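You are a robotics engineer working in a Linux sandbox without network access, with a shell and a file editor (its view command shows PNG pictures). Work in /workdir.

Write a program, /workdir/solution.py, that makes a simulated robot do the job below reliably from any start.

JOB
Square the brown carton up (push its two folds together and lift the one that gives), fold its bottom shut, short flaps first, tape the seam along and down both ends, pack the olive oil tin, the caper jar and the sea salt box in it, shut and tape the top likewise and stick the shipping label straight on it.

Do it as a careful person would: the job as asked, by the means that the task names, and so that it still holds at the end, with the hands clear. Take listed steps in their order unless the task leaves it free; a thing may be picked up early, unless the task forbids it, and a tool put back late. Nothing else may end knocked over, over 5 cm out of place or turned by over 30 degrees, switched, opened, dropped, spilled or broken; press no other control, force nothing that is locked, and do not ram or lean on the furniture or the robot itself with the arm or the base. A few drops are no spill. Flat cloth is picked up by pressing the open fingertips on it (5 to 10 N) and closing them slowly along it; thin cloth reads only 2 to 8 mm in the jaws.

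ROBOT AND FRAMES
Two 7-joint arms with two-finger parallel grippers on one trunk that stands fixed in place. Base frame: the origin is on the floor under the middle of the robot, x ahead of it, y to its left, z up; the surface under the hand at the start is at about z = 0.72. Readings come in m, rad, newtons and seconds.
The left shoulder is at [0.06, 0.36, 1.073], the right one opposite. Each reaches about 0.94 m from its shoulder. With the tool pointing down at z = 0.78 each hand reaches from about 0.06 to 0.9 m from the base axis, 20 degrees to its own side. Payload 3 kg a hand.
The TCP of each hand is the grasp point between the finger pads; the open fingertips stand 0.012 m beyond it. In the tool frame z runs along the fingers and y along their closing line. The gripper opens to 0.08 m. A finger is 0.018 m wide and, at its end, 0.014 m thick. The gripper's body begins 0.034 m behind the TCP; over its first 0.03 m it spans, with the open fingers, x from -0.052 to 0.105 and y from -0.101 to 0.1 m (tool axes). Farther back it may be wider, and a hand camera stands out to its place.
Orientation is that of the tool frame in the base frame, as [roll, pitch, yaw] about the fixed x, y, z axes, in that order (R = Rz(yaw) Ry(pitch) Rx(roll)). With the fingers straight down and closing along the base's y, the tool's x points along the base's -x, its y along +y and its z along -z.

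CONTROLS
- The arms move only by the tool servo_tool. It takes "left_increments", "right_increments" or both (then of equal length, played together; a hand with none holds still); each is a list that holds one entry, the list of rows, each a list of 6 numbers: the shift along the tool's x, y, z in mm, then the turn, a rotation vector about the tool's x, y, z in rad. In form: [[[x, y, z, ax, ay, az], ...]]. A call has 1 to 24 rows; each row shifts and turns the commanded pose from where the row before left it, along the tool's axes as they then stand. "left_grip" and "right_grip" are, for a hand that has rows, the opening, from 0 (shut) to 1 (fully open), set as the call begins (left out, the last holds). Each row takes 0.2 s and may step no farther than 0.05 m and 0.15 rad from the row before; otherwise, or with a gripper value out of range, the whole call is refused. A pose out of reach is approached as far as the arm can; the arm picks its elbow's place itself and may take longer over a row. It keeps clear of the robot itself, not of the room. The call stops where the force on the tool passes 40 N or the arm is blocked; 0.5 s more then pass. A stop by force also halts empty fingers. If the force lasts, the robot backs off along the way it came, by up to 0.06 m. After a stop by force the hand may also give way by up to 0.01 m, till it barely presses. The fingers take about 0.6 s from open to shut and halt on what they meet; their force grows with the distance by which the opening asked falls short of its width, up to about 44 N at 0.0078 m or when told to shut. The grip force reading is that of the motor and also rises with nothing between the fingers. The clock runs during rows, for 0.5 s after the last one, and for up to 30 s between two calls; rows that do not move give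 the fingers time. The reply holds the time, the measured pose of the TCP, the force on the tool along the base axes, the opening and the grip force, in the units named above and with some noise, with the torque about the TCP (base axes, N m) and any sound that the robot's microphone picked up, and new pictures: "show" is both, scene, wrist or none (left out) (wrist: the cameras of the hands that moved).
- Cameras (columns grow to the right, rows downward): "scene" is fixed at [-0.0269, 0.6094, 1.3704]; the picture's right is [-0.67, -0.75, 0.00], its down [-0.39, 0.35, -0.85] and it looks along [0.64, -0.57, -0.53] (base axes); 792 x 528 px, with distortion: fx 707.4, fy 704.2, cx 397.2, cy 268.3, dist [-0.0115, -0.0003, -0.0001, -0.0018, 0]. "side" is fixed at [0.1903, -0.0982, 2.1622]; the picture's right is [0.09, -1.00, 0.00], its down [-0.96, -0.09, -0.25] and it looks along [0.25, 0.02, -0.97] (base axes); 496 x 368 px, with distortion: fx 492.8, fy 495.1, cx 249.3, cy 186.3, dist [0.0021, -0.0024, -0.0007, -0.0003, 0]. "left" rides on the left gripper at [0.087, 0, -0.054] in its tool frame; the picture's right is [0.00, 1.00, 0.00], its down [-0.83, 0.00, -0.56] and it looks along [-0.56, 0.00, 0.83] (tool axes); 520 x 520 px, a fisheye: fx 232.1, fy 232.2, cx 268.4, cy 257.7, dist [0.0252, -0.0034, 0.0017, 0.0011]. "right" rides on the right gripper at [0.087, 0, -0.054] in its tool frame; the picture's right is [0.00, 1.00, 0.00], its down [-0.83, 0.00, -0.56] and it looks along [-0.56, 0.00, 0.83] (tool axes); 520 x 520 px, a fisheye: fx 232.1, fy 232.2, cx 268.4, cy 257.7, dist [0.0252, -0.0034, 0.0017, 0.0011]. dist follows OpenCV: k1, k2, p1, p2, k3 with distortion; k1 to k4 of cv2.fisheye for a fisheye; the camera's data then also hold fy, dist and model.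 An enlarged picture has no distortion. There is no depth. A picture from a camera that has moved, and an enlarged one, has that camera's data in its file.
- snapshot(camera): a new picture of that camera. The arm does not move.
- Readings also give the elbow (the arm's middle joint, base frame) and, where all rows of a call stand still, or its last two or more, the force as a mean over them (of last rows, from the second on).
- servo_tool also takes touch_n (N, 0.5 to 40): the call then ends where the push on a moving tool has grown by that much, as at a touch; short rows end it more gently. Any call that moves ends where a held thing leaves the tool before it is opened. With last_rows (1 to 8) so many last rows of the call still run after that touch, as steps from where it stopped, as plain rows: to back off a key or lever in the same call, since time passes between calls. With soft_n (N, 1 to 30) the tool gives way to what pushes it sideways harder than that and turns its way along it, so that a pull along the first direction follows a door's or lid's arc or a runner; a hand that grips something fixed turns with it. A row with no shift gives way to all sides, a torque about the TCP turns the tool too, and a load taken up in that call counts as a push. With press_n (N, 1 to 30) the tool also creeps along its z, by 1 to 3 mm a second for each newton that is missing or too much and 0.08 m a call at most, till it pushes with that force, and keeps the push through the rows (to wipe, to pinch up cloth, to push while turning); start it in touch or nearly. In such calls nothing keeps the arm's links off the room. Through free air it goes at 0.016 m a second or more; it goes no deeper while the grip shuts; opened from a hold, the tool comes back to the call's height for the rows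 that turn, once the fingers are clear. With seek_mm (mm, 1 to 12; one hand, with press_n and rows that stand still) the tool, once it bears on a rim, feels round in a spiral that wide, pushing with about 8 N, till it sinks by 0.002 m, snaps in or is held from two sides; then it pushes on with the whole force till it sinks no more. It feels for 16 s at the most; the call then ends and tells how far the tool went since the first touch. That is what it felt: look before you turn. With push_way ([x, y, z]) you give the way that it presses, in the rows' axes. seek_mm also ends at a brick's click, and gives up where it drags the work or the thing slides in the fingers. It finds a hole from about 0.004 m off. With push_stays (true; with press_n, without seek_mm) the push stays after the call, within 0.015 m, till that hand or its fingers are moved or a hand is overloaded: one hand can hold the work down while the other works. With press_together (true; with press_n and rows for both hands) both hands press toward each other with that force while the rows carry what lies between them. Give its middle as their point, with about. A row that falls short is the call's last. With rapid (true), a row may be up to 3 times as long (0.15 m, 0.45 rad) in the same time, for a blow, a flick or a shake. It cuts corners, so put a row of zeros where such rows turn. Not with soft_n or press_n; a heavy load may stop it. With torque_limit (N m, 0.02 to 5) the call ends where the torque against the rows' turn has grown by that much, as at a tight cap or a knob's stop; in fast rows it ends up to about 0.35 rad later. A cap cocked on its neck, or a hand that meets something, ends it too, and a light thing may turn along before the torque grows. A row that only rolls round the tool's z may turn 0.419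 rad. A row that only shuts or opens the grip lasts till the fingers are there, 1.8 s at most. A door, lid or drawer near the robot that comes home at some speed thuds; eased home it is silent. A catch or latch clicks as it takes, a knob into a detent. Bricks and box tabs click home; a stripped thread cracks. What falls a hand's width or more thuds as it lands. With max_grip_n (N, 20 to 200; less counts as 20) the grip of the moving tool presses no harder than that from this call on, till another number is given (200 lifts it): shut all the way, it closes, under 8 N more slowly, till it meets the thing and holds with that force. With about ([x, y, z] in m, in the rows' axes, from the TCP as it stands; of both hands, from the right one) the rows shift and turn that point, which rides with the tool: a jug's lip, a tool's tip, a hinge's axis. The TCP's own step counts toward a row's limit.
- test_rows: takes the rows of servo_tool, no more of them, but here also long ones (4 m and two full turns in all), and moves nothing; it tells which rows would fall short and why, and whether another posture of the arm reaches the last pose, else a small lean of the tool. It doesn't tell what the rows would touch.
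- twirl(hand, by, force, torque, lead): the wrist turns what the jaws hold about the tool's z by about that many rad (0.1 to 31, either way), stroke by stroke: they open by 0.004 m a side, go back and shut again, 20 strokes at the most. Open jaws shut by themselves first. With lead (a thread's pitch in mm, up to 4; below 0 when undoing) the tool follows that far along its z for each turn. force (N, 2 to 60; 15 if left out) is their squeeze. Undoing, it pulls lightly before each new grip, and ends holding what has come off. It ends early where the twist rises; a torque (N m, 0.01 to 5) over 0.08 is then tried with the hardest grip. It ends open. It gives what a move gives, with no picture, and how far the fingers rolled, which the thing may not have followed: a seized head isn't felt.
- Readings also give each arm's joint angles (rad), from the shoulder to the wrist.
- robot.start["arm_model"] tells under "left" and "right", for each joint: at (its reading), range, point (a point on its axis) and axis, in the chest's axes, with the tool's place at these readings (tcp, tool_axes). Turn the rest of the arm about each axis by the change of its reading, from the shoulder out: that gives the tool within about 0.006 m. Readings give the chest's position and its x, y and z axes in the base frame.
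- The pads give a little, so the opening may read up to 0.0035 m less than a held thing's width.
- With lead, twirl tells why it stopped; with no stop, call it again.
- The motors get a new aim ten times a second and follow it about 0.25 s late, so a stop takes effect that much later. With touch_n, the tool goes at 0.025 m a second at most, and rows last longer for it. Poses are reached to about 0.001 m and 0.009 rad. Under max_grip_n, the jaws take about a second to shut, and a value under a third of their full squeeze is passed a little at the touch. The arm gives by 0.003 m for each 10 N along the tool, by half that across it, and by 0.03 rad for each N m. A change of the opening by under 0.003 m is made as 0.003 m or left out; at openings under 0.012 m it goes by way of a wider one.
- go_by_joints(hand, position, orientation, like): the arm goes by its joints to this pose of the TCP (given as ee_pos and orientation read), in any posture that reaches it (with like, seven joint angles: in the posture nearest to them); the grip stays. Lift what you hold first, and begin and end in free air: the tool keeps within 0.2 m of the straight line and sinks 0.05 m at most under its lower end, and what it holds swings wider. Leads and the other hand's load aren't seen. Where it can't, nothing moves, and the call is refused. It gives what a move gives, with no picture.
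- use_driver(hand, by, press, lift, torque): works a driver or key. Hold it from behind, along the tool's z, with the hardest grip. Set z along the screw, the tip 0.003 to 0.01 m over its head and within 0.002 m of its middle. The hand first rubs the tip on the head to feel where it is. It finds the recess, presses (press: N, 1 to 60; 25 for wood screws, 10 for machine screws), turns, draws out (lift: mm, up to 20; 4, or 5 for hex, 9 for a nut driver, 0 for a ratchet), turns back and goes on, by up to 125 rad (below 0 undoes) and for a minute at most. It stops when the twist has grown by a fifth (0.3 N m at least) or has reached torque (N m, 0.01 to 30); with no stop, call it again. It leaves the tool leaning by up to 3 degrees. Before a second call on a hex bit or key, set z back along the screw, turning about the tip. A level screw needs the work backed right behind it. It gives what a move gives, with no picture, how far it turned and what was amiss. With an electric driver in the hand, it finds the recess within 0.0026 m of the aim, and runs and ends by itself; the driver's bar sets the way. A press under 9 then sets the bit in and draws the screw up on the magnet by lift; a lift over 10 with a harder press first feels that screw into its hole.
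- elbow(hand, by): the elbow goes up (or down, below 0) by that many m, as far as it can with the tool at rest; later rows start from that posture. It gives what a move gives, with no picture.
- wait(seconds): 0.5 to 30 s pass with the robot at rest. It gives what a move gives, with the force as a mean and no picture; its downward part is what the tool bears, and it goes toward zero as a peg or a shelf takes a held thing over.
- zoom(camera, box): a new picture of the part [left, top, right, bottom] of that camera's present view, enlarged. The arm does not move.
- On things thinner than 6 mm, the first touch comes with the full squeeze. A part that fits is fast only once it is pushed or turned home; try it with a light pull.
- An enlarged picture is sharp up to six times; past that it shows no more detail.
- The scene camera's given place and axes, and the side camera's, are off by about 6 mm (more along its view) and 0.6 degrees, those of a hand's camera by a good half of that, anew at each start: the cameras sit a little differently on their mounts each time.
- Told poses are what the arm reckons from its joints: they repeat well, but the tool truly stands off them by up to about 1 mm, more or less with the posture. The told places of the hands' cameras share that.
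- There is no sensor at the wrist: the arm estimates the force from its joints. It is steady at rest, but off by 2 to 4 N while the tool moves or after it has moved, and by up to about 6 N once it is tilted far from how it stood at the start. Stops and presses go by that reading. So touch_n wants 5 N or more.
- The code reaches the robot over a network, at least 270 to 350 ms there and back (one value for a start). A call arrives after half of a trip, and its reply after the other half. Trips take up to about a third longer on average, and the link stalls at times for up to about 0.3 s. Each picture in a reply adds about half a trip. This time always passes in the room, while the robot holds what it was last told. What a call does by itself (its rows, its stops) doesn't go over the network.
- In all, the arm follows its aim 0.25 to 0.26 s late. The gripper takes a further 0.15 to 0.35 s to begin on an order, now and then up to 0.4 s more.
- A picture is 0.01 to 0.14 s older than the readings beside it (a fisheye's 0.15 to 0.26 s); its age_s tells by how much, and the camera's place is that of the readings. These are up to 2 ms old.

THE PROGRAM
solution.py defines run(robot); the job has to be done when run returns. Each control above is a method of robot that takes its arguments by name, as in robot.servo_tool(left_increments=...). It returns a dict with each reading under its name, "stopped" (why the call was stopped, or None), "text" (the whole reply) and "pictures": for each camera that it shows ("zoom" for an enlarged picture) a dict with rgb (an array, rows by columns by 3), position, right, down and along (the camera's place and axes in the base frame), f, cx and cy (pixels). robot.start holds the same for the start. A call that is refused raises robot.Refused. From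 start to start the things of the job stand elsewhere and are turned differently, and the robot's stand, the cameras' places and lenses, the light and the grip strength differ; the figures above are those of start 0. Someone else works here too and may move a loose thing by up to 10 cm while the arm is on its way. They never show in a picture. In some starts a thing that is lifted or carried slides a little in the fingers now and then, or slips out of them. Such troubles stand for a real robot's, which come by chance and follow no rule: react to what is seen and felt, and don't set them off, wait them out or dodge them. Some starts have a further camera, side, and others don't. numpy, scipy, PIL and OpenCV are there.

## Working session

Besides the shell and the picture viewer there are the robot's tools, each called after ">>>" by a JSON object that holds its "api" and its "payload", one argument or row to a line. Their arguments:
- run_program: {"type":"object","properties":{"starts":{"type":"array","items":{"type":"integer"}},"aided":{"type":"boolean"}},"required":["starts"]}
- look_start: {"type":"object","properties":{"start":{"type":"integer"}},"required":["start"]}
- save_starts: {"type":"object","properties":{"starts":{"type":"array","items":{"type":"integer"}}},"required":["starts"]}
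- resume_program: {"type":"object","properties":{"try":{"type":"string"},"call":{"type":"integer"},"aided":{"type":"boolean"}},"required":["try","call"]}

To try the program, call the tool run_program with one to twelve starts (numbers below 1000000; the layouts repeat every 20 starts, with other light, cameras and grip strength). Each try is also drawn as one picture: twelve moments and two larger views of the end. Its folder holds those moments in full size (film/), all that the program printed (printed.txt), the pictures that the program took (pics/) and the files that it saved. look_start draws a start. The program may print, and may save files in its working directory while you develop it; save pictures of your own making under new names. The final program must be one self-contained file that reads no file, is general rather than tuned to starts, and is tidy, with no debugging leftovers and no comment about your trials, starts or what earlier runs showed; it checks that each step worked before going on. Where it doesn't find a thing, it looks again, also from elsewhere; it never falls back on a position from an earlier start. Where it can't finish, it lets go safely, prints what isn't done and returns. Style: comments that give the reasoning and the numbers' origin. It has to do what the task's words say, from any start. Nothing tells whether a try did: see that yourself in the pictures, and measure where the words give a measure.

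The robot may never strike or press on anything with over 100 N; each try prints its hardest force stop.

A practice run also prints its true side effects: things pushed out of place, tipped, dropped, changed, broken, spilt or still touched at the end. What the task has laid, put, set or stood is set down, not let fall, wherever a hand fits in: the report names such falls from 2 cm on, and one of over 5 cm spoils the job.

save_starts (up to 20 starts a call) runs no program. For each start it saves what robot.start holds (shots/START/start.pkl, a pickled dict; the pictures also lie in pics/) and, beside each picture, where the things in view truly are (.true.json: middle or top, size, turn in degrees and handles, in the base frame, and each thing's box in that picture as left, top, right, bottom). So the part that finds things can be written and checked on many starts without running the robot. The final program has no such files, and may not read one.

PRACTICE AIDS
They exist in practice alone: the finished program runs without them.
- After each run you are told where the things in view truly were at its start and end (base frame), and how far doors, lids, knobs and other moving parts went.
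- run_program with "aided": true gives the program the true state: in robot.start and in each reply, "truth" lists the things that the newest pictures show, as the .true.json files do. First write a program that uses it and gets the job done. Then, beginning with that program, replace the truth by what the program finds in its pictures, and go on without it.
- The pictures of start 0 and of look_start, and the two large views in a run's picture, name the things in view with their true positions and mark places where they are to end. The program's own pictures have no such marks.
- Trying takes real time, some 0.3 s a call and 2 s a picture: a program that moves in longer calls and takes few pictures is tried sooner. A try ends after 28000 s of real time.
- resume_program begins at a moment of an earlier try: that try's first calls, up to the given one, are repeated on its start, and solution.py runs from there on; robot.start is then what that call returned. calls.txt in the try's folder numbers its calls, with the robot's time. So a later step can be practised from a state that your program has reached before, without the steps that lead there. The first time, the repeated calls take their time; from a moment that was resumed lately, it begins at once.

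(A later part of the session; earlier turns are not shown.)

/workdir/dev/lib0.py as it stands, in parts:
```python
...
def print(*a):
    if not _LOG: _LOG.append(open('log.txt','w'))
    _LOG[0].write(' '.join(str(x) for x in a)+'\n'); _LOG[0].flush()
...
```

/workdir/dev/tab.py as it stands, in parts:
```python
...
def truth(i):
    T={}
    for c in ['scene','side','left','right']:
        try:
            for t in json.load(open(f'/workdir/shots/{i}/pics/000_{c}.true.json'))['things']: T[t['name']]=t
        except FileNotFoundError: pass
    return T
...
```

```bash
cd /workdir/dev; cat lib2.py; cat lib3.py; cat e8.py; cat e10.py; cat e35.py; cat e36.py
```

```text
E=0.1087; RR=0.012
TG=A(0.04,0,0.002)
def gunp(k,x,z,lean):
    Gw=k.C@rot(Y,-lean)@G0
    return k.at(x,0,z+TH)+Gw@(TG-ROLLER),Gw@DOWN
def diag(k,z,x=-0.04,lam=42,az=48):
    R=k.C@rot(Z,-az)@rot(Y,-lam)@frame(-Z,X)
    return touch(R,k.at(x,0,TH+z),Z,0.08),R
def sidep(k,z,lam=35):
    R=k.C@rot(X,-lam)@frame(-Z,Y); return touch(R,k.at(0,0.055,TH+z),Z,0.08),R
def tape(b,k):
    C=k.C; r=RR; g=lambda *a:gunp(k,*a); y=C[:,1]
    go(b,'right',shift(g(0.06,0.11,-10),-y*0.10),turn=0.1,step=0.03,tag='work')
    go(b,'left',diag(k,0.14),gl=0.08); b.move(left=diag(k,0.06),step=0.02); b.move(left=diag(k,-0.009),step=0.005,hold=2,tag='holdboth'); b.state(cams=('left',),name='h')
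    go(b,'right',g(E+0.02,0.08,-15),g(E+0.03,0.02,-25),turn=0.1,step=0.03,tag='work')
    b.move(right=g(E+r+0.012,-0.03,-25),step=0.02)
    b.move(right=g(E+r-0.009,-0.03,-25),step=0.003,hold=2,tag='on')
    b.move(right=[g(E+r-0.009,0,-25)]+[g(E+(r-0.008)*np.cos(a),(r-0.004)*np.sin(a),-25+10*np.sin(a)) for a in np.linspace(0,np.pi/2,6)]+[g(0.05,r-0.004,-10)],step=0.005,hold=2,tag='top')
    b.state(cams=('left','scene'),name='t')
    b.move(left=diag(k,0.04),step=0.01)
    go(b,'left',shift(diag(k,0.08),y*0.15),shift(sidep(k,0.08),y*0.10),sidep(k,0.015)); b.move(left=sidep(k,-0.008),step=0.003,hold=2,tag='side')
    b.move(right=[g(-0.04,r-0.004,15),g(-E+0.01,r-0.004,30)],step=0.008,hold=2,tag='edge')
    b.move(right=[g(-E-r*0.5,r-0.005,40),g(-E-r-0.004,0.002,52),g(-E-r-0.004,-0.006,52)],step=0.004,hold=2,tag='round')
    b.move(right=g(-E-r+0.006,-0.008,52),step=0.003,hold=2,tag='in')
    for z in (-0.025,-0.05,-0.072):
        b.move(right=g(-E-r+0.006,z,52),step=0.004,hold=2,tag='leg')
    print(b.q('right'))
    for th in (48,44,41,38):
        b.move(right=g(-E-r+0.006,-0.072,th),turn=0.03,hold=2,tag=f'cut{th}')
    b.move(right=g(-E-0.04,-0.072,45),step=0.004,hold=2,tag='off'); b.state('off',name='o')
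    b.move(right=[g(-E-0.04,0.05,30),shift(g(-E,0.08,0),-y*0.2)])
    b.move(left=sidep(k,0.05),step=0.02)
HW=0.0505
def carry(b,hands,c0,way,**kw):
    """way: list of (centre, rotation since the start)"""
    P={h:b.cmd[h] for h in hands}
    return b.move(**{h:[(c+Q@(P[h][0]-c0),Q@P[h][1]) for c,Q in way] for h in hands},**kw)
def turnway(c0,yaw0,c1,yaw1,top):
    way=[(c0+Z*0.015,np.eye(3))]
    for t in np.linspace(0,1,15):
        c=c0+(c1-c0)*t; c[2]=top; way.append((c,rot(Z,yaw0+(yaw1-yaw0)*t)@rot(Y,90*t)@rot(Z,-yaw0)))
    return way+[(c1+Z*0.012,way[-1][1])]
def squeeze_pose(k,s,gap,lam=42):
    R=k.C@rot(Y,-45)@rot(X,-s*lam)@frame(-Z,s*Y); n=s*k.C[:,1]
    return touch(R,k.at(-0.03,s*(0.07+TH+gap),-0.04),n,0.05),R
def squeeze_turn(b,k,c1,yaw1):
    S=lambda s,g:squeeze_pose(k,s,g)
    go(b,'left',up(S(1,0.05),0.15),gl=0.05); go(b,'right',up(S(-1,0.05),0.15),gr=0.05)
    b.move(left=S(1,0.02),right=S(-1,0.02)); b.move(left=S(1,-0.004),right=S(-1,-0.004),step=0.003,hold=2,tag='squeeze')
    c0=k.at(0,0,-HW); c1=A(*c1,T+E); way=turnway(c0,k.yaw,c1,yaw1,T+0.165)
    carry(b,('left','right'),c0,way+[],step=0.012,turn=0.09,hold=1,tag='turned'); b.state('air',name='sq')
    b.move(**{h:up(b.cmd[h],-0.013) for h in b.cmd},step=0.003,hold=1,tag='down')
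    y=rot(Z,yaw1)[:,1]
    b.move(left=[shift(b.cmd['left'],y*0.025),shift(b.cmd['left'],y*0.06+Z*0.15)],right=[shift(b.cmd['right'],-y*0.025),shift(b.cmd['right'],-y*0.06+Z*0.15)])
def tip_up(b,c0,yaw0,rise,reach,c1,yaw1,az=-10):
    C=rot(Z,yaw0); R=C@rot(Z,az)@frame(X,Y); P=c0+C@A(-reach+0.016,0,rise); back=-C[:,0]
    go(b,'left',(P+back*0.08+Z*0.15,rot(C[:,1],40)@R),(P+back*0.05,R),gl=0.04,tag='pre'); b.state('pre',('left',),name='tip')
    b.move(left=(P,R),step=0.02); b.grip('left',0,hold=3,tag='pinch')
    carry(b,('left',),c0,turnway(c0,yaw0,c1,yaw1,T+0.17),step=0.015,turn=0.1,hold=1,tag='tipped'); b.state('air',('scene','left'),name='tip2')
    b.move(left=up(b.cmd['left'],-0.013),step=0.003,hold=1,tag='down'); b.grip('left',0.03,hold=1); b.move(left=up(b.cmd['left'],0.1))
def long_pose(k,s,be,inside,back=0):
    C=k.C; lean=np.interp(be,[-90,-30],[10,25]); R=C@rot(X,-s*lean)@frame(-Z,-X)
    n=C@rot(X,s*be)@(s*Y); u=C@rot(X,s*be)@Z; h=k.at(0,s*0.07,0)
    if inside: return touch1(R,h+u*0.055-n*back,-n,0.08,-s*C[:,1]),R
    n2=s*C[:,1]
    return touch1(R,h+u*FL+n*TH+n2*back-Z*0.012,n2,0.08,-s*C[:,1]),R
def splay(b,k,amax):
    S=lambda s,be,back=0:long_pose(k,s,be,True,back)
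    go(b,'left',up(S(1,0,0.02),0.1),gl=0.08); go(b,'right',shift(up(S(-1,0,0.02),0.1),-k.C[:,1]*0.1),up(S(-1,0,0.02),0.1),gr=0.08)
    b.move(left=S(1,0,0.02),right=S(-1,0,0.02),step=0.02)
    for xs in (np.arange(0,-31,-3),np.arange(-35,amax-1,-5)):
        b.move(left=[S(1,x) for x in xs],right=[S(-1,x) for x in xs],step=0.005,hold=2,tag='splay'); b.state(cams=('left','right'))
    b.move(left=[up(b.cmd['left'],0.06),up(b.cmd['left'],0.2)],right=[up(b.cmd['right'],0.06),up(b.cmd['right'],0.2)],step=0.02)
T=0.72
def run(robot):
    b=Bot(robot)
    t=b.truth['brown carton']; c=np.array(t['centre']); c[2]=T
    C=rot(Z,t['yaw']+90)
    def tip(side,lean,y,z,dx=0):
        R=C@rot(X,-side*lean)@frame(-Z,side*Y)
        return c+C@A(dx,y,z)-R@A(-0.009,0,0.012),R
    L=lambda d,z=0: tip(1,8,0.105-d,0.003+z); R=lambda d,z=0: tip(-1,8,-0.245+d,0.009+z)
    b.move(left=L(-0.01,0.1),right=R(-0.006,0.1),gl=0.05,gr=0.05)
    b.move(left=L(-0.01),right=R(-0.006),step=0.01,tag='down')
    b.move(left=L(0.011),right=R(0.011),step=0.002,hold=2)
    b.move(left=L(0.011),right=R(0.011,0.015),step=0.002,hold=2)
    def pre(a): return np.interp(a,[8,14,25,60,90,125],[0.011,0.006,0.003,0.002,0.001,0.0])
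    def both(th,sh):
        phi=max(0,th-62); lam=np.interp(th,[30,62],[8,14])
        a=np.radians(th-phi); f=np.radians(phi); p=pre(th)
        yl=-0.105+0.21*np.cos(f)+sh; zl=0.21*np.sin(f)
        yr=-0.105-0.14*np.cos(a)+sh; zr=0.14*np.sin(a)
        return tip(1,lam,yl+0.003*np.sin(np.radians(th))-p,zl+0.003-0.003*np.sin(f)), tip(-1,np.interp(th,[20,60],[8,0]),yr+p-0.004*np.sin(np.radians(min(th,90))),zr+0.004-0.005*np.sin(a))
    def go(ths,tag,sh):
        w=[both(x,s) for x,s in zip(ths,np.interp(ths,[10,60],[0,sh]))]
        b.move(left=[x[0] for x in w],right=[x[1] for x in w],hold=2,tag=tag); b.state(tag,name=tag)
    go(np.arange(10,63,2),'a062',-0.07)
    go(np.arange(64,123,3),'a122',-0.07); go(np.arange(119,61,-3),'b062',-0.07)
    l,r=b.cmd['left'],b.cmd['right']
    b.move(left=(l[0]+A(0,0.02,0.01),l[1]),right=(r[0]+A(0,-0.03,-0.005),r[1]),step=0.004,tag='rel')
    b.move(left=(l[0]+A(0,0.2,0.25),l[1]),right=(r[0]+A(0,-0.03,0.08),r[1]),tag='away'); b.state('away',('scene','right'),name='c')
    def drag(th1,over,tag):
        t=b.truth['brown carton']; c=np.array(t['centre']); c[2]=T; C=rot(Z,t['yaw']+90)
        th0=[b.truth[k]['now'] for k in ('brown carton left wall','brown carton right wall') if k in b.truth][0]
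        Rr=C@frame(-Z,-Y)
        def P(th,d): return c+C@A(0,-0.105+0.02-0.14*np.cos(np.radians(th)),0.0074+0.14*np.sin(np.radians(th))+0.012-d),Rr
        b.move(right=P(th0,-0.02)); b.move(right=P(th0,0),step=0.004)
        ths=np.r_[np.arange(th0+2,th1,3),th1]
        b.move(right=[P(x,over) for x in ths],hold=2,tag=tag); b.state(tag,('scene','right'),name=tag)
        b.move(right=[P(x,np.interp(x,[90,120],[-0.002,0])) for x in np.arange(th1,84,-3)]+[P(84,-0.05)]); b.state(tag+'r',('scene','right'))
    drag(121,0.002,'d121'); drag(121,0.002,'e121'); drag(150,0.002,'f150'); drag(172,0.002,'g172')
T=0.72
def run(robot):
    b=Bot(robot)
    l,r=b.cmd['left'],b.cmd['right']
    b.move(left=(l[0]+A(0,0.05,0.25),l[1]),right=(r[0]+A(0,-0.03,0.15),r[1]))
    b.move(right=(A(0.55,-0.55,1.1),down(0)))
    P=A(0.418,-0.25,0.846)
    R=rot(Z,-20)@frame(X,Y)
    b.move(left=[(A(0.35,-0.1,1.05),rot(Y,50)@R),(P-A(0.06,0,-0.05),R),(P-A(0.05,0,0),R)],gl=0.04,tag='pre'); b.state('pre',('scene','left'),name='a')
    b.move(left=(P,R),step=0.02,tag='at')
    b.grip('left',0,hold=3,tag='grip'); b.state('grip',name='b')
    b.move(left=(P+A(0,0.02,0.08),R),step=0.02,hold=3,tag='lift'); b.state('lift',name='c')
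    b.move(left=(A(0.55,-0.2,1.0),rot(Y,90)@R),step=0.02,turn=0.1,hold=3,tag='tip'); b.state('tip',name='d')
    R2=rot(Z,90)@rot(Y,90)@R
    b.move(left=(A(0.50,-0.13,0.97),R2),step=0.02,turn=0.1,hold=3,tag='yaw'); b.state('yaw',name='e')
    b.move(left=(A(0.50,-0.13,T+0.241-0.022+0.001),R2),step=0.004,hold=3,tag='set'); b.state('set',name='f')
    b.grip('left',0.03,hold=3,tag='open'); b.state('open',name='g')
    print(b.truth)
def main(b):
    k=Box((0.4765,-0.196),40,0.892)
    go(b,'left',(A(0.4,0.1,1.15),down(-40))); print(b.q('left'),b.q('right'))
    b.joints('left',(A(0.45,0.15,1.15),down(-40)),[0.5,0,0,2,0,1.1,0]); print(b.q('left'))
    P=gun_grip(A(0.463,-0.509,0.749)+rot(Z,10)@A(0.007,0,0),10); put_gun(b,P)
    k=locate(b,0.892,'a'); print(k.o,k.yaw,b.truth.get('red tape gun'))
    squeeze_turn(b,k,(0.51,-0.2),-10); b.state('end',('scene','left'),name='b'); print(b.truth['brown carton'])
    go(b,'right',(A(0.55,-0.5,1.1),down(0)))
    tip_up(b,A(0.51,-0.2,T+E),-10,0.105+TH/2,0.117,A(0.49,-0.2,T+TH+HW),0)
    k=locate(b,T+TH+2*HW,'c'); print(k.o,k.yaw); print([ (n,t.get('pivot'),t.get('top')) for n,t in b.truth.items() if 'carton' in n])
    splay(b,k,-110); b.state('end',('scene','left','right'),name='d')
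def main(b):
    k=Box((0.4765,-0.196),40,0.892)
    go(b,'left',(A(0.4,0.1,1.15),down(-40))); b.joints('left',(A(0.45,0.15,1.15),down(-40)),[0.5,0,0,2,0,1.1,0])
    P=gun_grip(A(0.463,-0.509,0.749)+rot(Z,10)@A(0.007,0,0),10); put_gun(b,P)
    def S1(lam):
      def S(s,gap,z=0,w=0.05):
        R=k.C@rot(X,-s*lam)@frame(-Z,s*Y); n=s*k.C[:,1]
        return touch(R,k.at(0,s*(0.07+TH+gap),-0.015+z-0.01),n,w),R
      return S,0.05
    def S2(lam):
      def S(s,gap,z=0):
        R=k.C@rot(X,-s*lam)@frame(-Z,-X); n=s*k.C[:,1]
        return touch1(R,k.at(0,s*(0.07+TH+gap),-0.02+z),n,0.08,n),R
      return S,0.08
    def st(tag):
        b.state(tag,('left','right')); print('      ',[(n[13:],t['centre'][2]) for n,t in b.truth.items() if 'bottom flap' in n])
    for nm,(S,w) in (('pad30',S2(30)),('l15',S1(15)),('l60',S1(60)),('l75',S1(75)),('l88',S1(88))):
        go(b,'left',up(S(1,0.05),0.08),gl=w); go(b,'right',up(S(-1,0.05),0.08),gr=w)
        b.move(left=S(1,0.012),right=S(-1,0.012)); g=-0.004
        b.move(left=S(1,g),right=S(-1,g),step=0.003,hold=3,tag=nm)
        b.move(left=S(1,g,0.012),right=S(-1,g,0.012),step=0.004,hold=2); st('lift')
        b.move(left=S(1,g,0),right=S(-1,g,0),step=0.004,hold=1)
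        b.move(left=[S(1,0.012),up(S(1,0.05),0.08)],right=[S(-1,0.012),up(S(-1,0.05),0.08)])
```

View /workdir/start0/pics/000_scene.png

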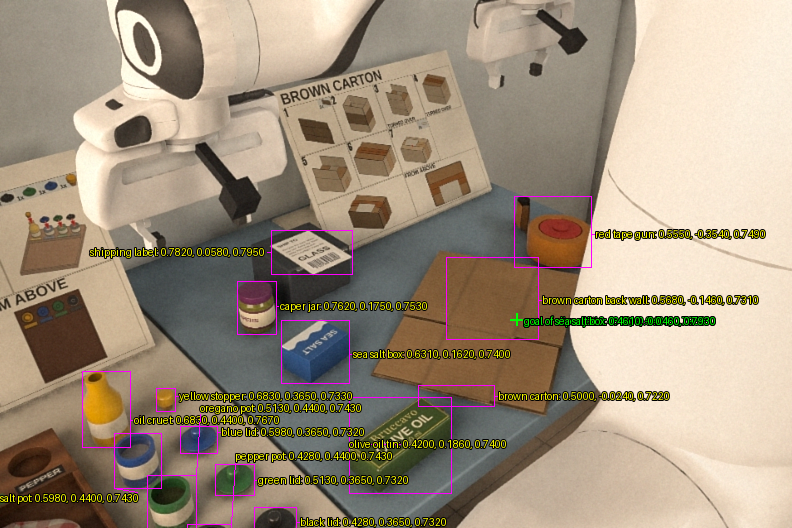

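```bash
cd /workdir; cat dev/aik.py; cat dev/kin.py; cat dev/ortho.py; cat dev/L dev/M dev/mk.sh dev/tab.py; ls runs | tail -8; ls shots/0 shots/0/pics
```

```text
"""analytic IK (all postures) + capsule model, physical Franka conventions inside; q in reading conventions outside"""
from kin import *
print=builtins.print
SH={'right':A(0.06,-0.36,1.073),'left':A(0.06,0.36,1.073)}
def nrm(v): return v/np.linalg.norm(v,axis=-1,keepdims=True)
def dot(a,b): return (a*b).sum(-1)
def ang(a,b,ax): return np.arctan2(dot(np.cross(a,b),ax),dot(a,b))
LIM=ARM['right'].lim
L1=np.hypot(.316,.0825); L2=np.hypot(.384,.0825); B1=np.arctan2(.0825,.316); B2=np.arctan2(.0825,.384)
def sols(h,p,R,n=90):
    sg=1 if h=='right' else -1; lim=ARM[h].lim
    q7=np.linspace(lim[6,0],lim[6,1],n); z=R[:,2]; S=SH[h]
    th=-sg*q7
    x6=(-R[:,0])*np.cos(th)[:,None]+np.cross(z,-R[:,0])*np.sin(th)[:,None]   # from wrist point to flange axis
    Pw=p-0.207*z-0.088*x6; a6=np.cross(x6,z)
    d=np.linalg.norm(Pw-S,axis=1); u=(Pw-S)/d[:,None]
    with np.errstate(invalid='ignore'):
        gw=np.arccos((d*d+L2*L2-L1*L1)/(2*d*L2)); gs=np.arccos((d*d+L1*L1-L2*L2)/(2*d*L1))
        g=gw+B2; up_=u-a6*dot(u,a6)[:,None]; m=np.linalg.norm(up_,axis=1); up_/=m[:,None]; e=np.arccos(np.cos(g)/m)
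    out=[]
    for s in (1,-1):
        a5=up_*np.cos(e)[:,None]+s*np.cross(a6,up_)*np.sin(e)[:,None]
        v=-nrm(a5-u*dot(a5,u)[:,None]); a4=np.cross(v,u)
        t=gs+B1; a3=u*np.cos(t)[:,None]+v*np.sin(t)[:,None]; El=S+L1*(u*np.cos(gs)[:,None]+v*np.sin(gs)[:,None])
        q4=t+g; q6=ang(a5,np.broadcast_to(z,a5.shape),a6); q6=(q6+1.8)%(2*np.pi)-1.8; q5=ang(a4,a6,a5)
        for s2 in (1,-1):
            q2=s2*np.arccos(a3[:,2]); q1=np.arctan2(s2*a3[:,1],s2*a3[:,0]); a2=np.c_[-np.sin(q1),np.cos(q1),0*q1]; q3=ang(a2,a4,a3)
            q=np.c_[sg*q1,q2,sg*q3,q4,sg*q5,q6,q7]; out.append(np.c_[q,El])
    o=np.vstack(out); o=o[~np.isnan(o).any(1)]
    mg=np.minimum(o[:,:7]-lim[:,0],lim[:,1]-o[:,:7]).min(1)
    return o[mg>0,:7],o[mg>0,7:],mg[mg>0]
def caps(h,q):
    p,R,P,W=ARM[h].fk(q); sg=1 if h=='right' else -1; S=SH[h]; a3=sg*W[2]; a4=W[3]; a5=sg*W[4]; a6=W[5]; z=R[:,2]; w=P[4]; E=P[3]; x,y=R[:,0],R[:,1]
    f=p-0.207*z; bl=unit(-x+y) 
    return dict(base=(S-Z*0.3,S-Z*0.1,.075),sh=(S-W[1]*.06,S+W[1]*.06,.06),upper=(S+a3*.1,S+a3*.25,.06),elbow=(E-a4*.06,E+a4*.06,.06),fore=(w-a5*.33,w-a5*.22,.06),
      strut=(w-a5*.2+a6*.07,w-a5*.05+a6*.085,.028),cheek=(w-a6*.0,w+a6*.075,.055),l6=(f-z*.035,f+z*.09,.048),
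      hand=(p-z*.07-y*.075,p-z*.07+y*.075,.035),cam=(p+x*.087-z*.054,p+x*.035-z*.115,.02))
def segd(a,b,c,d):
    t=np.linspace(0,1,12)[:,None]; P=a+(b-a)*t; v=d-c; s=np.clip((P-c)@v/(v@v),0,1)[:,None]; return np.linalg.norm(P-c-s*v,axis=1).min()
def gap(ql,qr):
    Lc,Rc=caps('left',ql),caps('right',qr)
    return min((segd(*a[:2],*b[:2])-a[2]-b[2],i+'/'+j) for i,a in Lc.items() for j,b in Rc.items())
def selfgap(h,q):
    c=caps(h,q); return min((segd(*c[i][:2],*c[j][:2])-c[i][2]-c[j][2],i+'/'+j) for i in ('cheek','l6','hand','cam') for j in ('base','sh','upper'))
def best(h,p,R):
    q,E,m=sols(h,p,R)
    if not len(q): return None,-1
    i=np.argmax(E[:,2]+np.minimum(m,0.25)*0.5-0.002*np.abs(q[:,[0,2,4]]).sum(1)); return q[i],m[i]
if __name__=='__main__':
    for h in ARM:
        a=ARM[h]; p,R=a.fk(a.at)[:2]; q,E,m=sols(h,p,R,400); i=np.abs(q-a.at).sum(1).argmin(); print(q[i],a.at,len(q))
        q0=np.array([.3,.5,.4,2.2,.9,1.3,-.5]); p,R=a.fk(q0)[:2]; q,E,m=sols(h,p,R,400); i=np.abs(q-q0).sum(1).argmin(); print(q[i])
import numpy as np, pickle, sys
from scipy.spatial.transform import Rotation as Rot
sys.path.insert(0,'/workdir/dev')
import builtins
from lib0 import A,unit,rot,frame,X,Y,Z,DOWN,down,fm
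S=pickle.load(open('/workdir/shots/6/start.pkl','rb'))
CH=np.array([0,0,1.073])
def rodr(a,t):
    K=np.array([[0,-a[2],a[1]],[a[2],0,-a[0]],[-a[1],a[0],0]]); return np.eye(3)+np.sin(t)*K+(1-np.cos(t))*K@K
class Arm:
    def __init__(s,h):
        m=S['arm_model'][h]; s.h=h; s.at=np.array(m['at']); s.lim=np.array(m['range']); s.pt=np.array(m['point'])+CH
        s.ax=np.array([unit(a) for a in m['axis']]); s.tcp=np.array(m['tcp'])+CH; s.R=Rot.from_matrix(np.array(m['tool_axes']).T).as_matrix()
    def fk(s,q):
        R=np.eye(3); t=np.zeros(3); P=[];W=[]
        for i in range(7):
            P.append(R@s.pt[i]+t); W.append(R@s.ax[i])
            Ri=rodr(s.ax[i],q[i]-s.at[i]); t=t+R@(s.pt[i]-Ri@s.pt[i]); R=R@Ri
        return R@s.tcp+t,R@s.R,np.array(P),np.array(W)
    def ik(s,p,R,q,it=60,null=0.05):
        q=q.copy(); mid=s.lim.mean(1); half=(s.lim[:,1]-s.lim[:,0])/2
        for k in range(it):
            p0,R0,P,W=s.fk(q); e=np.r_[p-p0,0.3*Rot.from_matrix(R@R0.T).as_rotvec()]
            J=np.r_[np.cross(W,p0-P).T,0.3*W.T]
            Ji=J.T@np.linalg.inv(J@J.T+1e-4*np.eye(6))
            g=-null*((q-mid)/half)**5*8 if k<it-8 else np.zeros(7)
            d=Ji@e+(np.eye(7)-Ji@J)@g
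            d*=min(1,0.3/ (np.abs(d).max()+1e-9)); q=np.clip(q+d,s.lim[:,0],s.lim[:,1])
            if np.abs(d).max()<1e-4: break
        p0,R0,P,W=s.fk(q)
        return q,np.linalg.norm(p-p0)+0.3*np.linalg.norm(Rot.from_matrix(R@R0.T).as_rotvec())
    def margin(s,q): return np.minimum(q-s.lim[:,0],s.lim[:,1]-q)
    def follow(s,poses,q=None,step=0.04,turn=0.15,it=12):
        """track straight segments, as servo rows do; returns [(q,err,minmargin)] at each pose"""
        q=s.at.copy() if q is None else q; out=[]
        p0,R0=s.fk(q)[:2]
        for p,R in poses:
            rv=Rot.from_matrix(R0.T@R).as_rotvec(); n=int(max(np.linalg.norm(p-p0)/step,np.linalg.norm(rv)/turn))+1; worst=0; mm=9
            for j in range(1,n+1):
                q,e=s.ik(p0+(p-p0)*j/n,R0@Rot.from_rotvec(rv*j/n).as_matrix(),q,it); worst=max(worst,e); mm=min(mm,s.margin(q).min())
            out.append((q,worst,mm)); p0,R0=p,R
        return out
ARM={h:Arm(h) for h in ('left','right')}
def show(h,poses,q=None,names=None):
    a=ARM[h]
    for i,(q,e,m) in enumerate(a.follow(poses,q)):
        P=a.fk(q)[2]
        builtins.print(names[i] if names else i,h[0],'err%.3f'%e,'mm%.2f'%m,'j%d'%(a.margin(q).argmin()+1),fm(q,2),'elb',fm(P[3],2),'wr',fm(P[4],2))
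    return q
exec(open('/workdir/dev/lib0.py').read())
import builtins,glob; print=builtins.print
def rundir(i): return glob.glob(f'/workdir/runs/04[01]_start{i}')[0]
def ortho(c,z,x0,x1,y0,y1,res):
    xs=np.arange(x1,x0,-res); ys=np.arange(y1,y0,-res)
    P=np.stack([*np.meshgrid(xs,ys,indexing='ij'),np.full((len(xs),len(ys)),z)],-1)
    uv=project(c,P).astype(np.float32)
    return cv2.remap(c['rgb'],uv[...,0],uv[...,1],cv2.INTER_LINEAR)
if __name__=='__main__':
    ims=[]
    for i in range(20):
        d=rundir(i); res=0.0028
        l=ortho(load(d+'/v0_left'),T,0.2,1.05,-0.72,0.4,res); r=ortho(load(d+'/v0_right'),T,0.2,1.05,-0.72,0.4,res)
        k=int((0.4+0.15)/res); o=np.hstack([l[:,:k],r[:,k:]])[...,::-1].copy()
        for x in np.arange(.3,1.01,.1):
            for y in np.arange(-.7,.41,.1): cv2.circle(o,(int((0.4-y)/res),int((1.05-x)/res)),1,(0,0,255) if abs(y)>.01 and abs(x-.5)>.01 else (0,255,255),-1)
        cv2.putText(o,str(i),(4,20),0,0.7,(0,0,255),2); ims.append(o)
    cv2.imwrite('/tmp/a.jpg',np.vstack([np.hstack(ims[k:k+4]) for k in range(0,20,4)]),[1,88])
#!/bin/bash
d=$(ls -d /workdir/runs/* | sort -V | tail -1); echo $d; cat $d/log.txt | cut -c1-${1:-200}; tail -5 $d/printed.txt 2>/dev/null
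#!/usr/bin/env python3
"""M cols width names... : montage of pictures of the last run -> /tmp/a.jpg"""
import sys,glob,cv2,numpy as np,os,re
ds=sorted(glob.glob('/workdir/runs/*'),key=lambda d:int(os.path.basename(d).split('_')[0]))
d=ds[-1]; a=sys.argv[1:]
if a[0].startswith('@'): d=[x for x in ds if int(os.path.basename(x).split('_')[0])==int(a[0][1:])][0]; a=a[1:]
n,w=int(a[0]),int(a[1]); fs=[]
for p in a[2:]: fs+=sorted(glob.glob(os.path.join(d,p+'.png')))
ims=[]
for f in fs:
    i=cv2.imread(f); i=cv2.resize(i,(w,int(w*i.shape[0]/i.shape[1])),interpolation=cv2.INTER_AREA)
    cv2.putText(i,os.path.basename(f)[:-4],(4,16),0,0.5,(0,255,255),1,cv2.LINE_AA); ims.append(i)
rows=[]
for k in range(0,len(ims),n):
    r=ims[k:k+n]; h=max(i.shape[0] for i in r)
    r=np.hstack([np.pad(i,((0,h-i.shape[0]),(0,0),(0,0))) for i in r]); rows.append(np.pad(r,((0,0),(0,n*w-r.shape[1]),(0,0))))
cv2.imwrite('/tmp/a.jpg',np.vstack(rows),[1,90])
#!/bin/bash
# usage: mk.sh file1 file2 ... -> solution.py
cd /workdir/dev; cat "$@" > ../solution.py
import json,pickle,numpy as np
def truth(i):
    T={}
    for c in ['scene','side','left','right']:
        try:
            for t in json.load(open(f'/workdir/shots/{i}/pics/000_{c}.true.json'))['things']: T[t['name']]=t
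        except FileNotFoundError: pass
    return T
if __name__=='__main__':
  for i in range(20):
    T=truth(i); s=f'{i:2d} '
    for k,n in [('brown carton','C'),('red tape gun','G'),('shipping label','L'),('olive oil tin','T'),('caper jar','J'),('sea salt box','S'),('carton leaflet','F'),('black lid','B')]:
        t=T.get(k)
        s+= f"{n}({t['centre'][0]:.2f},{t['centre'][1]:+.2f},{t['yaw']:+4.0f}) " if t else n+'(      -        ) '
    print(s)
042_start5
043_start5
044_start5
045_start5
046_start5
047_start5
048_start5
049_start5
shots/0:
pics
start.pkl

shots/0/pics:
000_left.json
000_left.png
000_left.true.json
000_right.json
000_right.png
000_right.true.json
000_scene.json
000_scene.png
000_scene.true.json
000_side.json
000_side.png
000_side.true.json
```

```bash
cd /workdir/dev; python3 ortho.py; python3 tab.py; python3 -c "
from tab import *
T=truth(0)
for k,v in T.items():
    if 'carton' in k or 'goal' in k or 'label' in k or 'gun' in k: print(k,{a:b for a,b in v.items() if a not in('name','box')})
"
```

```text
 0 C(0.50,-0.02, -61) G(0.56,-0.35, +11) L(0.78,+0.06, -89) T(0.42,+0.19, -87) J(0.76,+0.17,-163) S(0.63,+0.16,+100) F(      -        ) B(0.43,+0.36, -90) 
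 1 C(0.52,-0.13,-102) G(      -        ) L(0.71,-0.04, -76) T(0.45,+0.08,-110) J(0.76,+0.09, +89) S(0.61,+0.11, -26) F(      -        ) B(0.43,+0.27, -90) 
 2 C(0.53,-0.03, -72) G(      -        ) L(0.75,+0.07, -87) T(0.48,+0.25,  +9) J(0.59,+0.16, -26) S(0.83,+0.20,+160) F(      -        ) B(      -        ) 
 3 C(0.48,-0.21, -63) G(      -        ) L(0.73,-0.12, -98) T(0.47,+0.11, +25) J(0.48,-0.02,+133) S(0.79,+0.01, -42) F(      -        ) B(      -        ) 
 4 C(0.55,-0.03, -95) G(      -        ) L(0.70,+0.08, -69) T(0.42,+0.14,-178) J(0.36,+0.24,+135) S(0.58,+0.16, -43) F(      -        ) B(0.38,+0.36, -90) 
 5 C(0.52,-0.12, -90) G(      -        ) L(0.74,-0.04, -90) T(0.42,+0.16, -38) J(0.60,+0.14, -19) S(0.76,+0.09, -99) F(      -        ) B(0.43,+0.27, -90) 
 6 C(0.48,-0.04, -91) G(0.54,-0.37,  +9) L(0.72,-0.04,-111) T(0.47,+0.21,-140) J(0.59,+0.12,+103) S(0.72,+0.19,+168) F(      -        ) B(0.43,+0.36, -90) 
 7 C(0.42,-0.16, -95) G(0.49,-0.52,  +9) L(0.71,-0.05,-113) T(0.40,+0.05,-157) J(0.59,-0.02,-117) S(0.64,+0.08,-107) F(      -        ) B(      -        ) 
 8 C(0.48,-0.05, -98) G(      -        ) L(0.66,-0.01,-108) T(0.33,+0.14,-129) J(0.47,+0.14, -36) S(0.61,+0.12, +12) F(      -        ) B(      -        ) 
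 9 C(0.47,-0.23, -90) G(0.50,-0.58, +10) L(0.69,-0.14, -90) T(0.47,+0.07, -24) J(0.40,-0.06,+127) S(0.66,+0.04, +92) F(      -        ) B(      -        ) 
10 C(0.37,-0.02, -97) G(      -        ) L(0.61,-0.01, -85) T(0.32,+0.20, -58) J(0.52,+0.25, +34) S(0.53,+0.13,+140) F(      -        ) B(      -        ) 
11 C(0.54,-0.20, -81) G(0.55,-0.51,  +8) L(0.71,-0.05,-101) T(0.41,+0.06, +41) J(0.68,+0.09, -97) S(0.56,+0.04,-124) F(      -        ) B(      -        ) 
12 C(0.41,-0.11,-105) G(      -        ) L(0.61,+0.02, -97) T(0.45,+0.10,  -6) J(0.64,+0.13,-163) S(0.41,+0.23, +17) F(      -        ) B(      -        ) 
13 C(0.47,-0.09, -77) G(0.59,-0.42, +11) L(0.70,-0.04, -78) T(0.43,+0.14, +78) J(0.62,+0.17,-176) S(0.52,+0.12, -82) F(      -        ) B(      -        ) 
14 C(0.48,-0.12, -90) G(0.48,-0.46, +11) L(0.67,-0.01, -77) T(0.39,+0.14, -69) J(0.31,-0.00,+151) S(0.62,+0.13, +62) F(0.76,-0.35, -91) B(      -        ) 
15 C(0.55,-0.06,-105) G(      -        ) L(0.75,-0.16, -70) T(0.54,+0.18,-160) J(0.68,+0.10,+161) S(0.84,+0.06,-172) F(      -        ) B(0.48,+0.27, -90) 
16 C(0.45,-0.23, -87) G(      -        ) L(0.67,-0.08,-110) T(0.40,-0.02, -57) J(0.52,-0.05, -48) S(0.55,+0.04, +94) F(      -        ) B(0.38,+0.17, -90) 
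17 C(0.49,-0.20,-123) G(0.48,-0.51, +10) L(0.74,-0.06, -85) T(0.38,+0.04,-125) J(0.54,-0.01, +19) S(0.65,+0.04,-102) F(      -        ) B(      -        ) 
18 C(0.42,-0.12, -92) G(      -        ) L(0.65,-0.03, -95) T(0.37,+0.08, +61) J(0.51,+0.09, +38) S(0.62,+0.09,-162) F(0.79,-0.33, -91) B(      -        ) 
19 C(0.55,-0.13, -88) G(0.59,-0.46,  +8) L(0.76,-0.11,-107) T(0.51,+0.08,-105) J(0.62,+0.12,-128) S(0.77,+0.12,+164) F(      -        ) B(      -        ) 
brown carton {'centre': [0.5, -0.024, 0.722], 'size': [0.21, 0.101, 0.004], 'yaw': -61.0, 'tilt': 0, 'foot_top_z': [0.72, 0.723]}
brown carton inside {'top': [0.461, -0.046, 0.793], 'size': [0.198, 0.128], 'yaw': -61.0}
shipping label {'centre': [0.782, 0.058, 0.795], 'size': [0.076, 0.114, 0.0], 'yaw': -89.0, 'tilt': 0, 'foot_top_z': [0.794, 0.796]}
red tape gun {'centre': [0.555, -0.354, 0.749], 'size': [0.307, 0.125, 0.058], 'yaw': 11.0, 'tilt': 0, 'foot_top_z': [0.72, 0.778], 'handles': [[0.466, -0.389, 0.749]]}
brown carton back wall {'centre': [0.568, -0.146, 0.731], 'moves': 'turns', 'axis': [-0.87, -0.49, 0.0], 'pivot': [0.62, -0.238, 0.729], 'now': 178.0, 'shut_open': [90.0, 0.0]}
```

View /tmp/a.jpg

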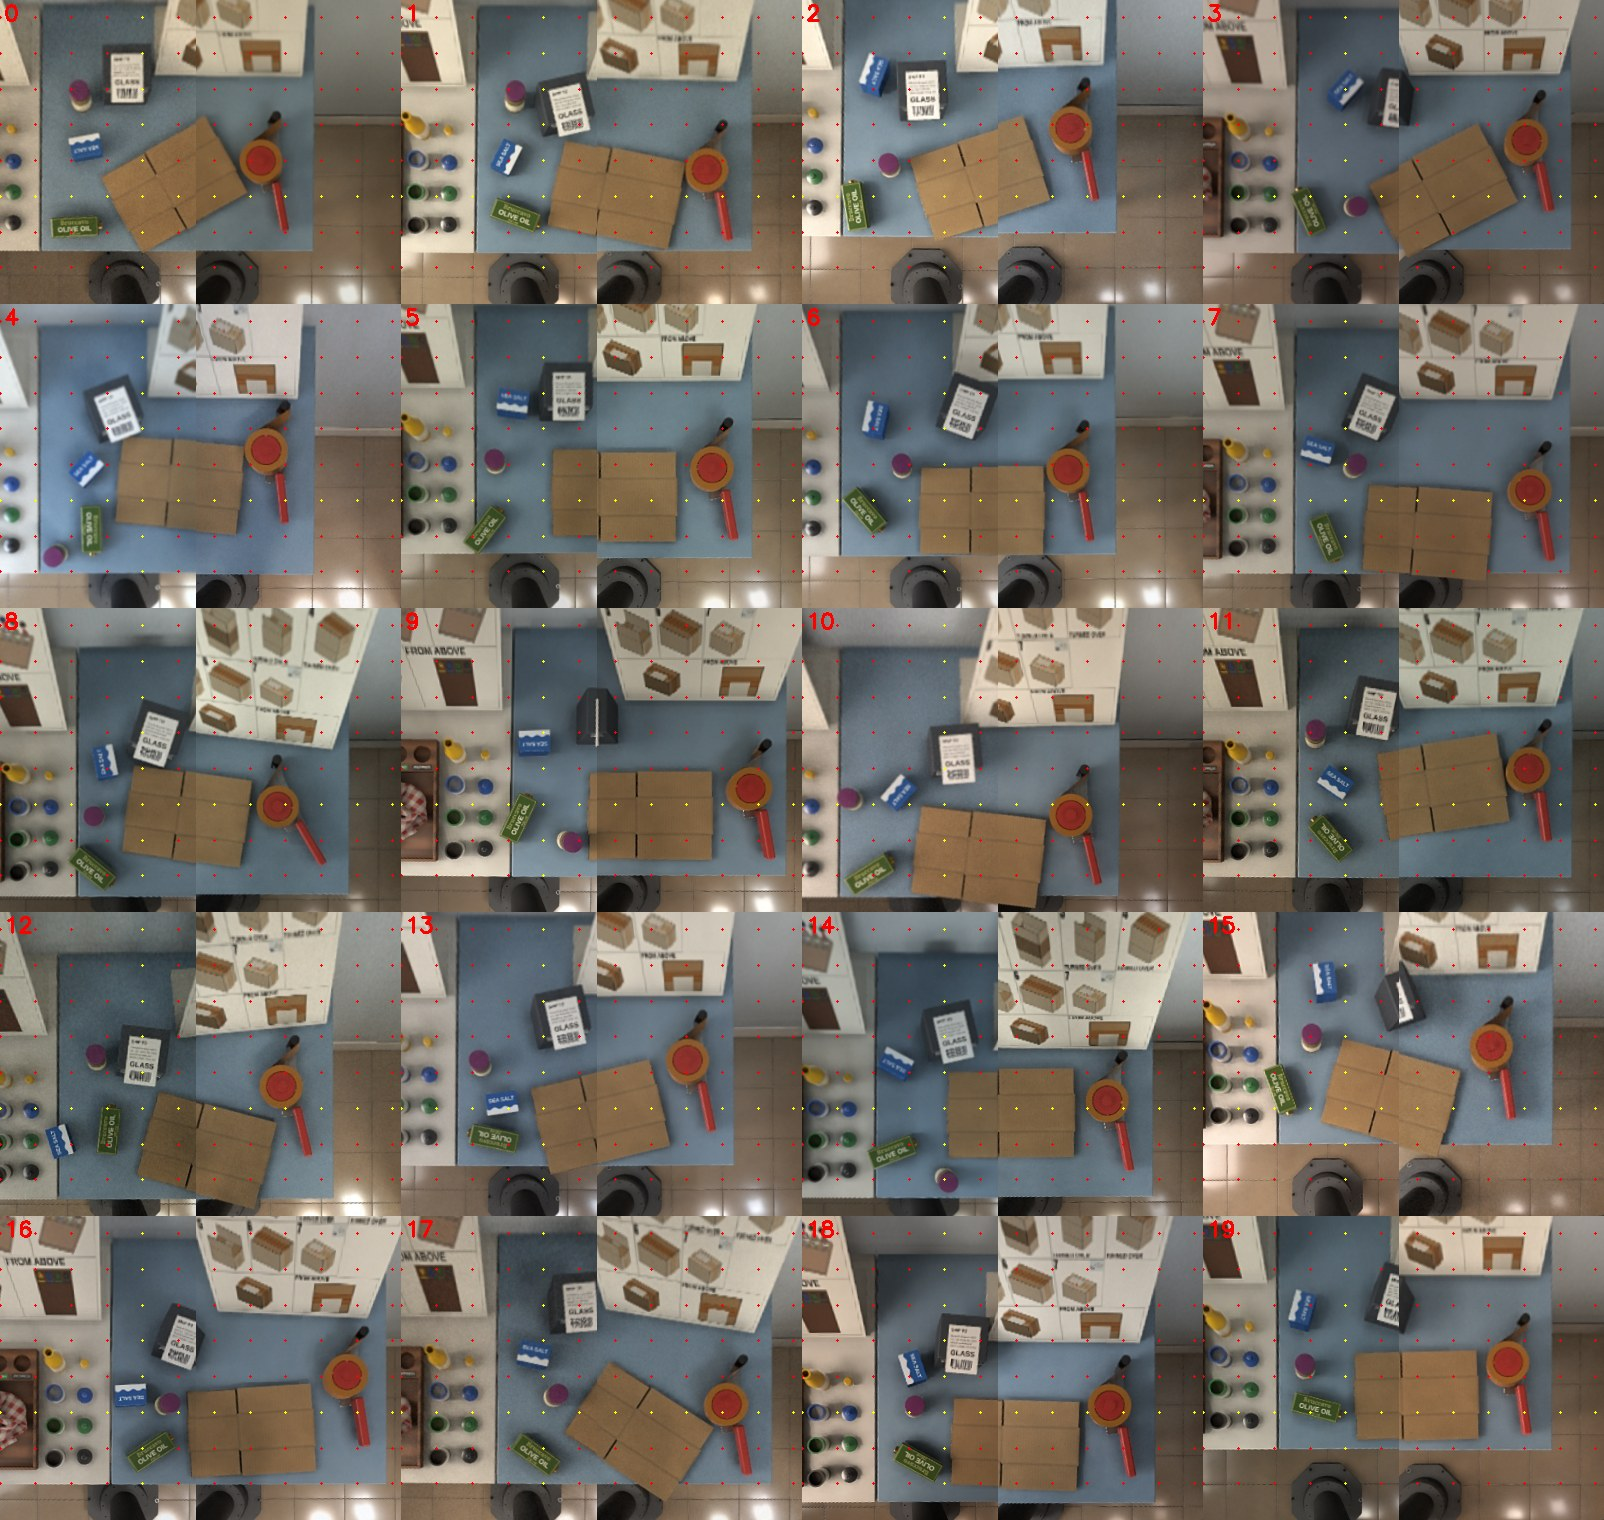

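```bash
cd /workdir/runs; for r in 047 048 049; do echo == $r; cut -c1-170 ${r}_start5/log.txt | tail -22; done; ls 048_start5 049_start5
```

```text
== 047
#5 gun down r p(508,-501,752) e(-1,-0,1) a0.2 F(-2.6,-2.0,0.6) o22.1
   [loc] C(520,-253,841) yaw40.0 tilt90 kbf=90.3 kw=92.7 fbf=90.3 ftf=1.4 lbf=90.0 lw=87.3 rbf=90.0 rw=87.3 
[ 0.4765 -0.196   0.892 ] 40.0 {'name': 'red tape gun', 'centre': [0.55, -0.475, 0.749], 'size': [0.307, 0.125, 0.058], 'yaw': 10.0, 'tilt': 0, 'foot_top_z': [0.72, 0.778
#14 squeeze l p(392,-153,857) e(-2,2,-1) a0.3 F(-3.0,3.4,1.2) o49.9
#14 squeeze r p(506,-288,861) e(3,-4,3) a0.7 F(4.0,-6.9,2.2) o49.9
#16 turned l p(543,-116,877) e(2,3,-0) a0.6 F(2.3,6.8,2.8) o49.9
#16 turned r p(513,-290,880) e(1,-3,3) a0.9 F(-0.6,-7.8,2.7) o49.9
   [air] C(509,-273,841) yaw-10.0 tilt90 kbf=90.3 kw=92.8 fbf=90.3 ftf=1.1 lbf=90.0 lw=87.3 rbf=90.0 rw=87.3 
#18 down l p(543,-116,864) e(2,4,0) a0.5 F(2.4,8.9,1.0) o49.9
#18 down r p(514,-290,875) e(2,-4,11) a1.0 F(-4.1,-7.3,26.8) o53.1
   [end] C(510,-265,841) yaw-10.0 tilt90 kbf=90.3 kw=92.8 fbf=90.2 lbf=90.0 lw=87.2 rbf=89.9 rw=87.3 
{'name': 'brown carton', 'centre': [0.51, -0.265, 0.841], 'size': [0.21, 0.101, 0.004], 'yaw': -10.0, 'tilt': 90, 'foot_top_z': [0.791, 0.892]}
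#23 pre l p(361,-174,935) e(-0,0,-0) a0.2 F(0.7,-3.9,-0.3) o40.0
   [pre] C(510,-265,841) yaw-10.0 tilt90 kbf=90.3 kw=92.8 fbf=90.2 lbf=90.0 lw=87.2 rbf=89.9 rw=87.3 
#26 pinch l p(410,-182,935) e(-1,0,-0) a0.2 F(0.4,-3.6,0.4) o0.0
#28 tipped l p(596,-202,907) e(-0,-2,20) a0.6 F(-5.4,-0.4,30.3) o0.0
   [air] C(511,-267,842) yaw-10.0 tilt90 kbf=90.3 ktf=-1.1 kw=92.8 fbf=90.2 ftf=1.8 lbf=90.0 lw=87.2 rbf=90.0 rw=87.2 
  STOP stopped in row 4 (left hand): the force on the tool passed its limit at 46 N (the readings are 
#31 down l p(598,-203,908) e(0,0,0) a0.0 F(0.3,-2.1,4.7) o7.0
   [abort] C(510,-267,844) yaw-10.0 tilt90 kbf=90.3 ktf=-0.6 kw=92.8 fbf=90.2 ftf=1.2 lbf=90.0 lw=87.2 rbf=90.0 rw=87.2 
{'left': array([-1.911, -0.977,  2.443,  1.22 ,  0.799,  1.061, -1.141])}
ABORT
== 048
       [('left bottom flap', [0.423, -0.243, 0.888]), ('left wall', [0.395, -0.265, 0.842]), ('right bottom flap', [0.531, -0.15, 0.888]), ('right wall', [0.559, -0.129, 
   [wait] C(520,-254,842) yaw40.0 tilt90 kbf=90.3 ktf=1.1 kw=92.8 fbf=90.3 ftf=1.4 lbf=90.0 lw=87.3 rbf=90.0 rw=87.3 
       [('left bottom flap', [0.423, -0.243, 0.888]), ('left wall', [0.395, -0.265, 0.842]), ('right bottom flap', [0.531, -0.15, 0.888]), ('right wall', [0.559, -0.129, 
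#18 down l p(398,-148,865) e(-1,2,-1) a0.5 F(-5.0,5.7,0.4) o49.9
#18 down r p(512,-284,868) e(4,-4,2) a0.6 F(7.4,-8.5,1.7) o49.9
   [down] C(521,-254,842) yaw40.0 tilt90 kbf=90.3 ktf=1.1 kw=92.8 fbf=90.3 ftf=1.4 lbf=90.0 lw=87.3 rbf=90.0 rw=87.3 
       [('left bottom flap', [0.423, -0.243, 0.888]), ('left wall', [0.395, -0.265, 0.842]), ('right bottom flap', [0.531, -0.15, 0.888]), ('right wall', [0.56, -0.129, 0
#22 squeeze l p(398,-150,854) e(-5,6,-1) a0.8 F(-13.3,15.8,-0.7) o49.9
#22 squeeze r p(512,-284,860) e(8,-9,4) a1.1 F(16.5,-18.4,2.7) o49.9
   [sq] C(521,-255,845) yaw39.0 tilt91 kbf=90.3 kw=92.8 fbf=90.2 ftf=1.3 lbf=90.0 lw=87.3 rbf=90.0 rw=87.3 
       [('left bottom flap', [0.423, -0.244, 0.89]), ('left wall', [0.395, -0.266, 0.843]), ('right bottom flap', [0.531, -0.151, 0.89]), ('right wall', [0.561, -0.13, 0.
#24 lift l p(398,-150,879) e(-5,6,-2) a0.8 F(-14.3,16.5,-0.9) o49.9
#24 lift r p(511,-285,885) e(7,-9,4) a1.1 F(16.9,-19.2,2.6) o49.9
   [lift] C(521,-256,844) yaw39.0 tilt91 kbf=90.3 kw=92.8 fbf=90.2 ftf=1.3 lbf=89.9 lw=87.3 rbf=90.0 rw=87.3 
       [('left bottom flap', [0.424, -0.244, 0.89]), ('left wall', [0.396, -0.266, 0.843]), ('right bottom flap', [0.532, -0.151, 0.89]), ('right wall', [0.561, -0.13, 0.
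   [wait] C(521,-256,844) yaw39.0 tilt91 kbf=90.3 kw=92.8 fbf=90.2 ftf=1.3 lbf=89.9 lw=87.3 rbf=89.9 rw=87.3 
       [('left bottom flap', [0.424, -0.244, 0.89]), ('left wall', [0.396, -0.266, 0.843]), ('right bottom flap', [0.532, -0.151, 0.89]), ('right wall', [0.561, -0.13, 0.
#28 down l p(398,-150,865) e(-5,6,-1) a0.8 F(-12.9,16.5,0.0) o49.9
#28 down r p(511,-284,870) e(7,-9,4) a1.0 F(15.6,-17.8,1.7) o49.9
   [down] C(521,-256,845) yaw39.0 tilt91 kbf=90.3 kw=92.8 fbf=90.2 ftf=1.3 lbf=89.9 lw=87.3 rbf=89.9 rw=87.3 
       [('left bottom flap', [0.424, -0.244, 0.89]), ('left wall', [0.396, -0.266, 0.843]), ('right bottom flap', [0.532, -0.151, 0.89]), ('right wall', [0.561, -0.13, 0.
   [x] C(520,-253,841) yaw40.0 tilt90 kbf=90.3 kw=92.7 fbf=90.2 ftf=1.3 lbf=89.9 lw=87.3 rbf=89.9 rw=87.3 
== 049
#2 joints l p(450,150,1150) e(0,-0,0) a0.3 F(0.6,-1.3,0.2) o80.0
#5 gun down r p(509,-501,752) e(-0,-1,1) a0.2 F(-0.5,-2.3,-0.3) o22.1
  STOP stopped in row 2 (left hand): the force on the tool passed its limit at 126 N (the readings are
#10  l p(434,-146,925) e(0,0,0) a0.0 F(1.1,-0.9,-0.6) o80.0
#10  r p(519,-246,925) e(0,0,0) a0.0 F(-0.4,0.6,1.6) o80.0
   [abort] C(520,-253,841) yaw40.0 tilt90 kbf=90.3 ktf=1.7 kw=92.7 fbf=90.3 ftf=1.4 lbf=90.0 lw=87.3 rbf=90.0 rw=87.3 
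{'left': array([ 0.817,  0.332,  0.066,  2.248, -0.4  ,  0.049,  1.97 ]), 'right': array([-0.08 ,  0.166,  0.182,  2.255,  0.459,  1.086, -0.878])}
ABORT
048_start5:
a_left.json
a_left.png
a_right.json
a_right.png
a_scene.json
a_scene.png
calls.txt
film
film.png
log.txt
pics
printed.txt
q.txt
solution.py

049_start5:
calls.txt
film
film.png
log.txt
pics
printed.txt
q.txt
solution.py
z_scene.json
z_scene.png
```

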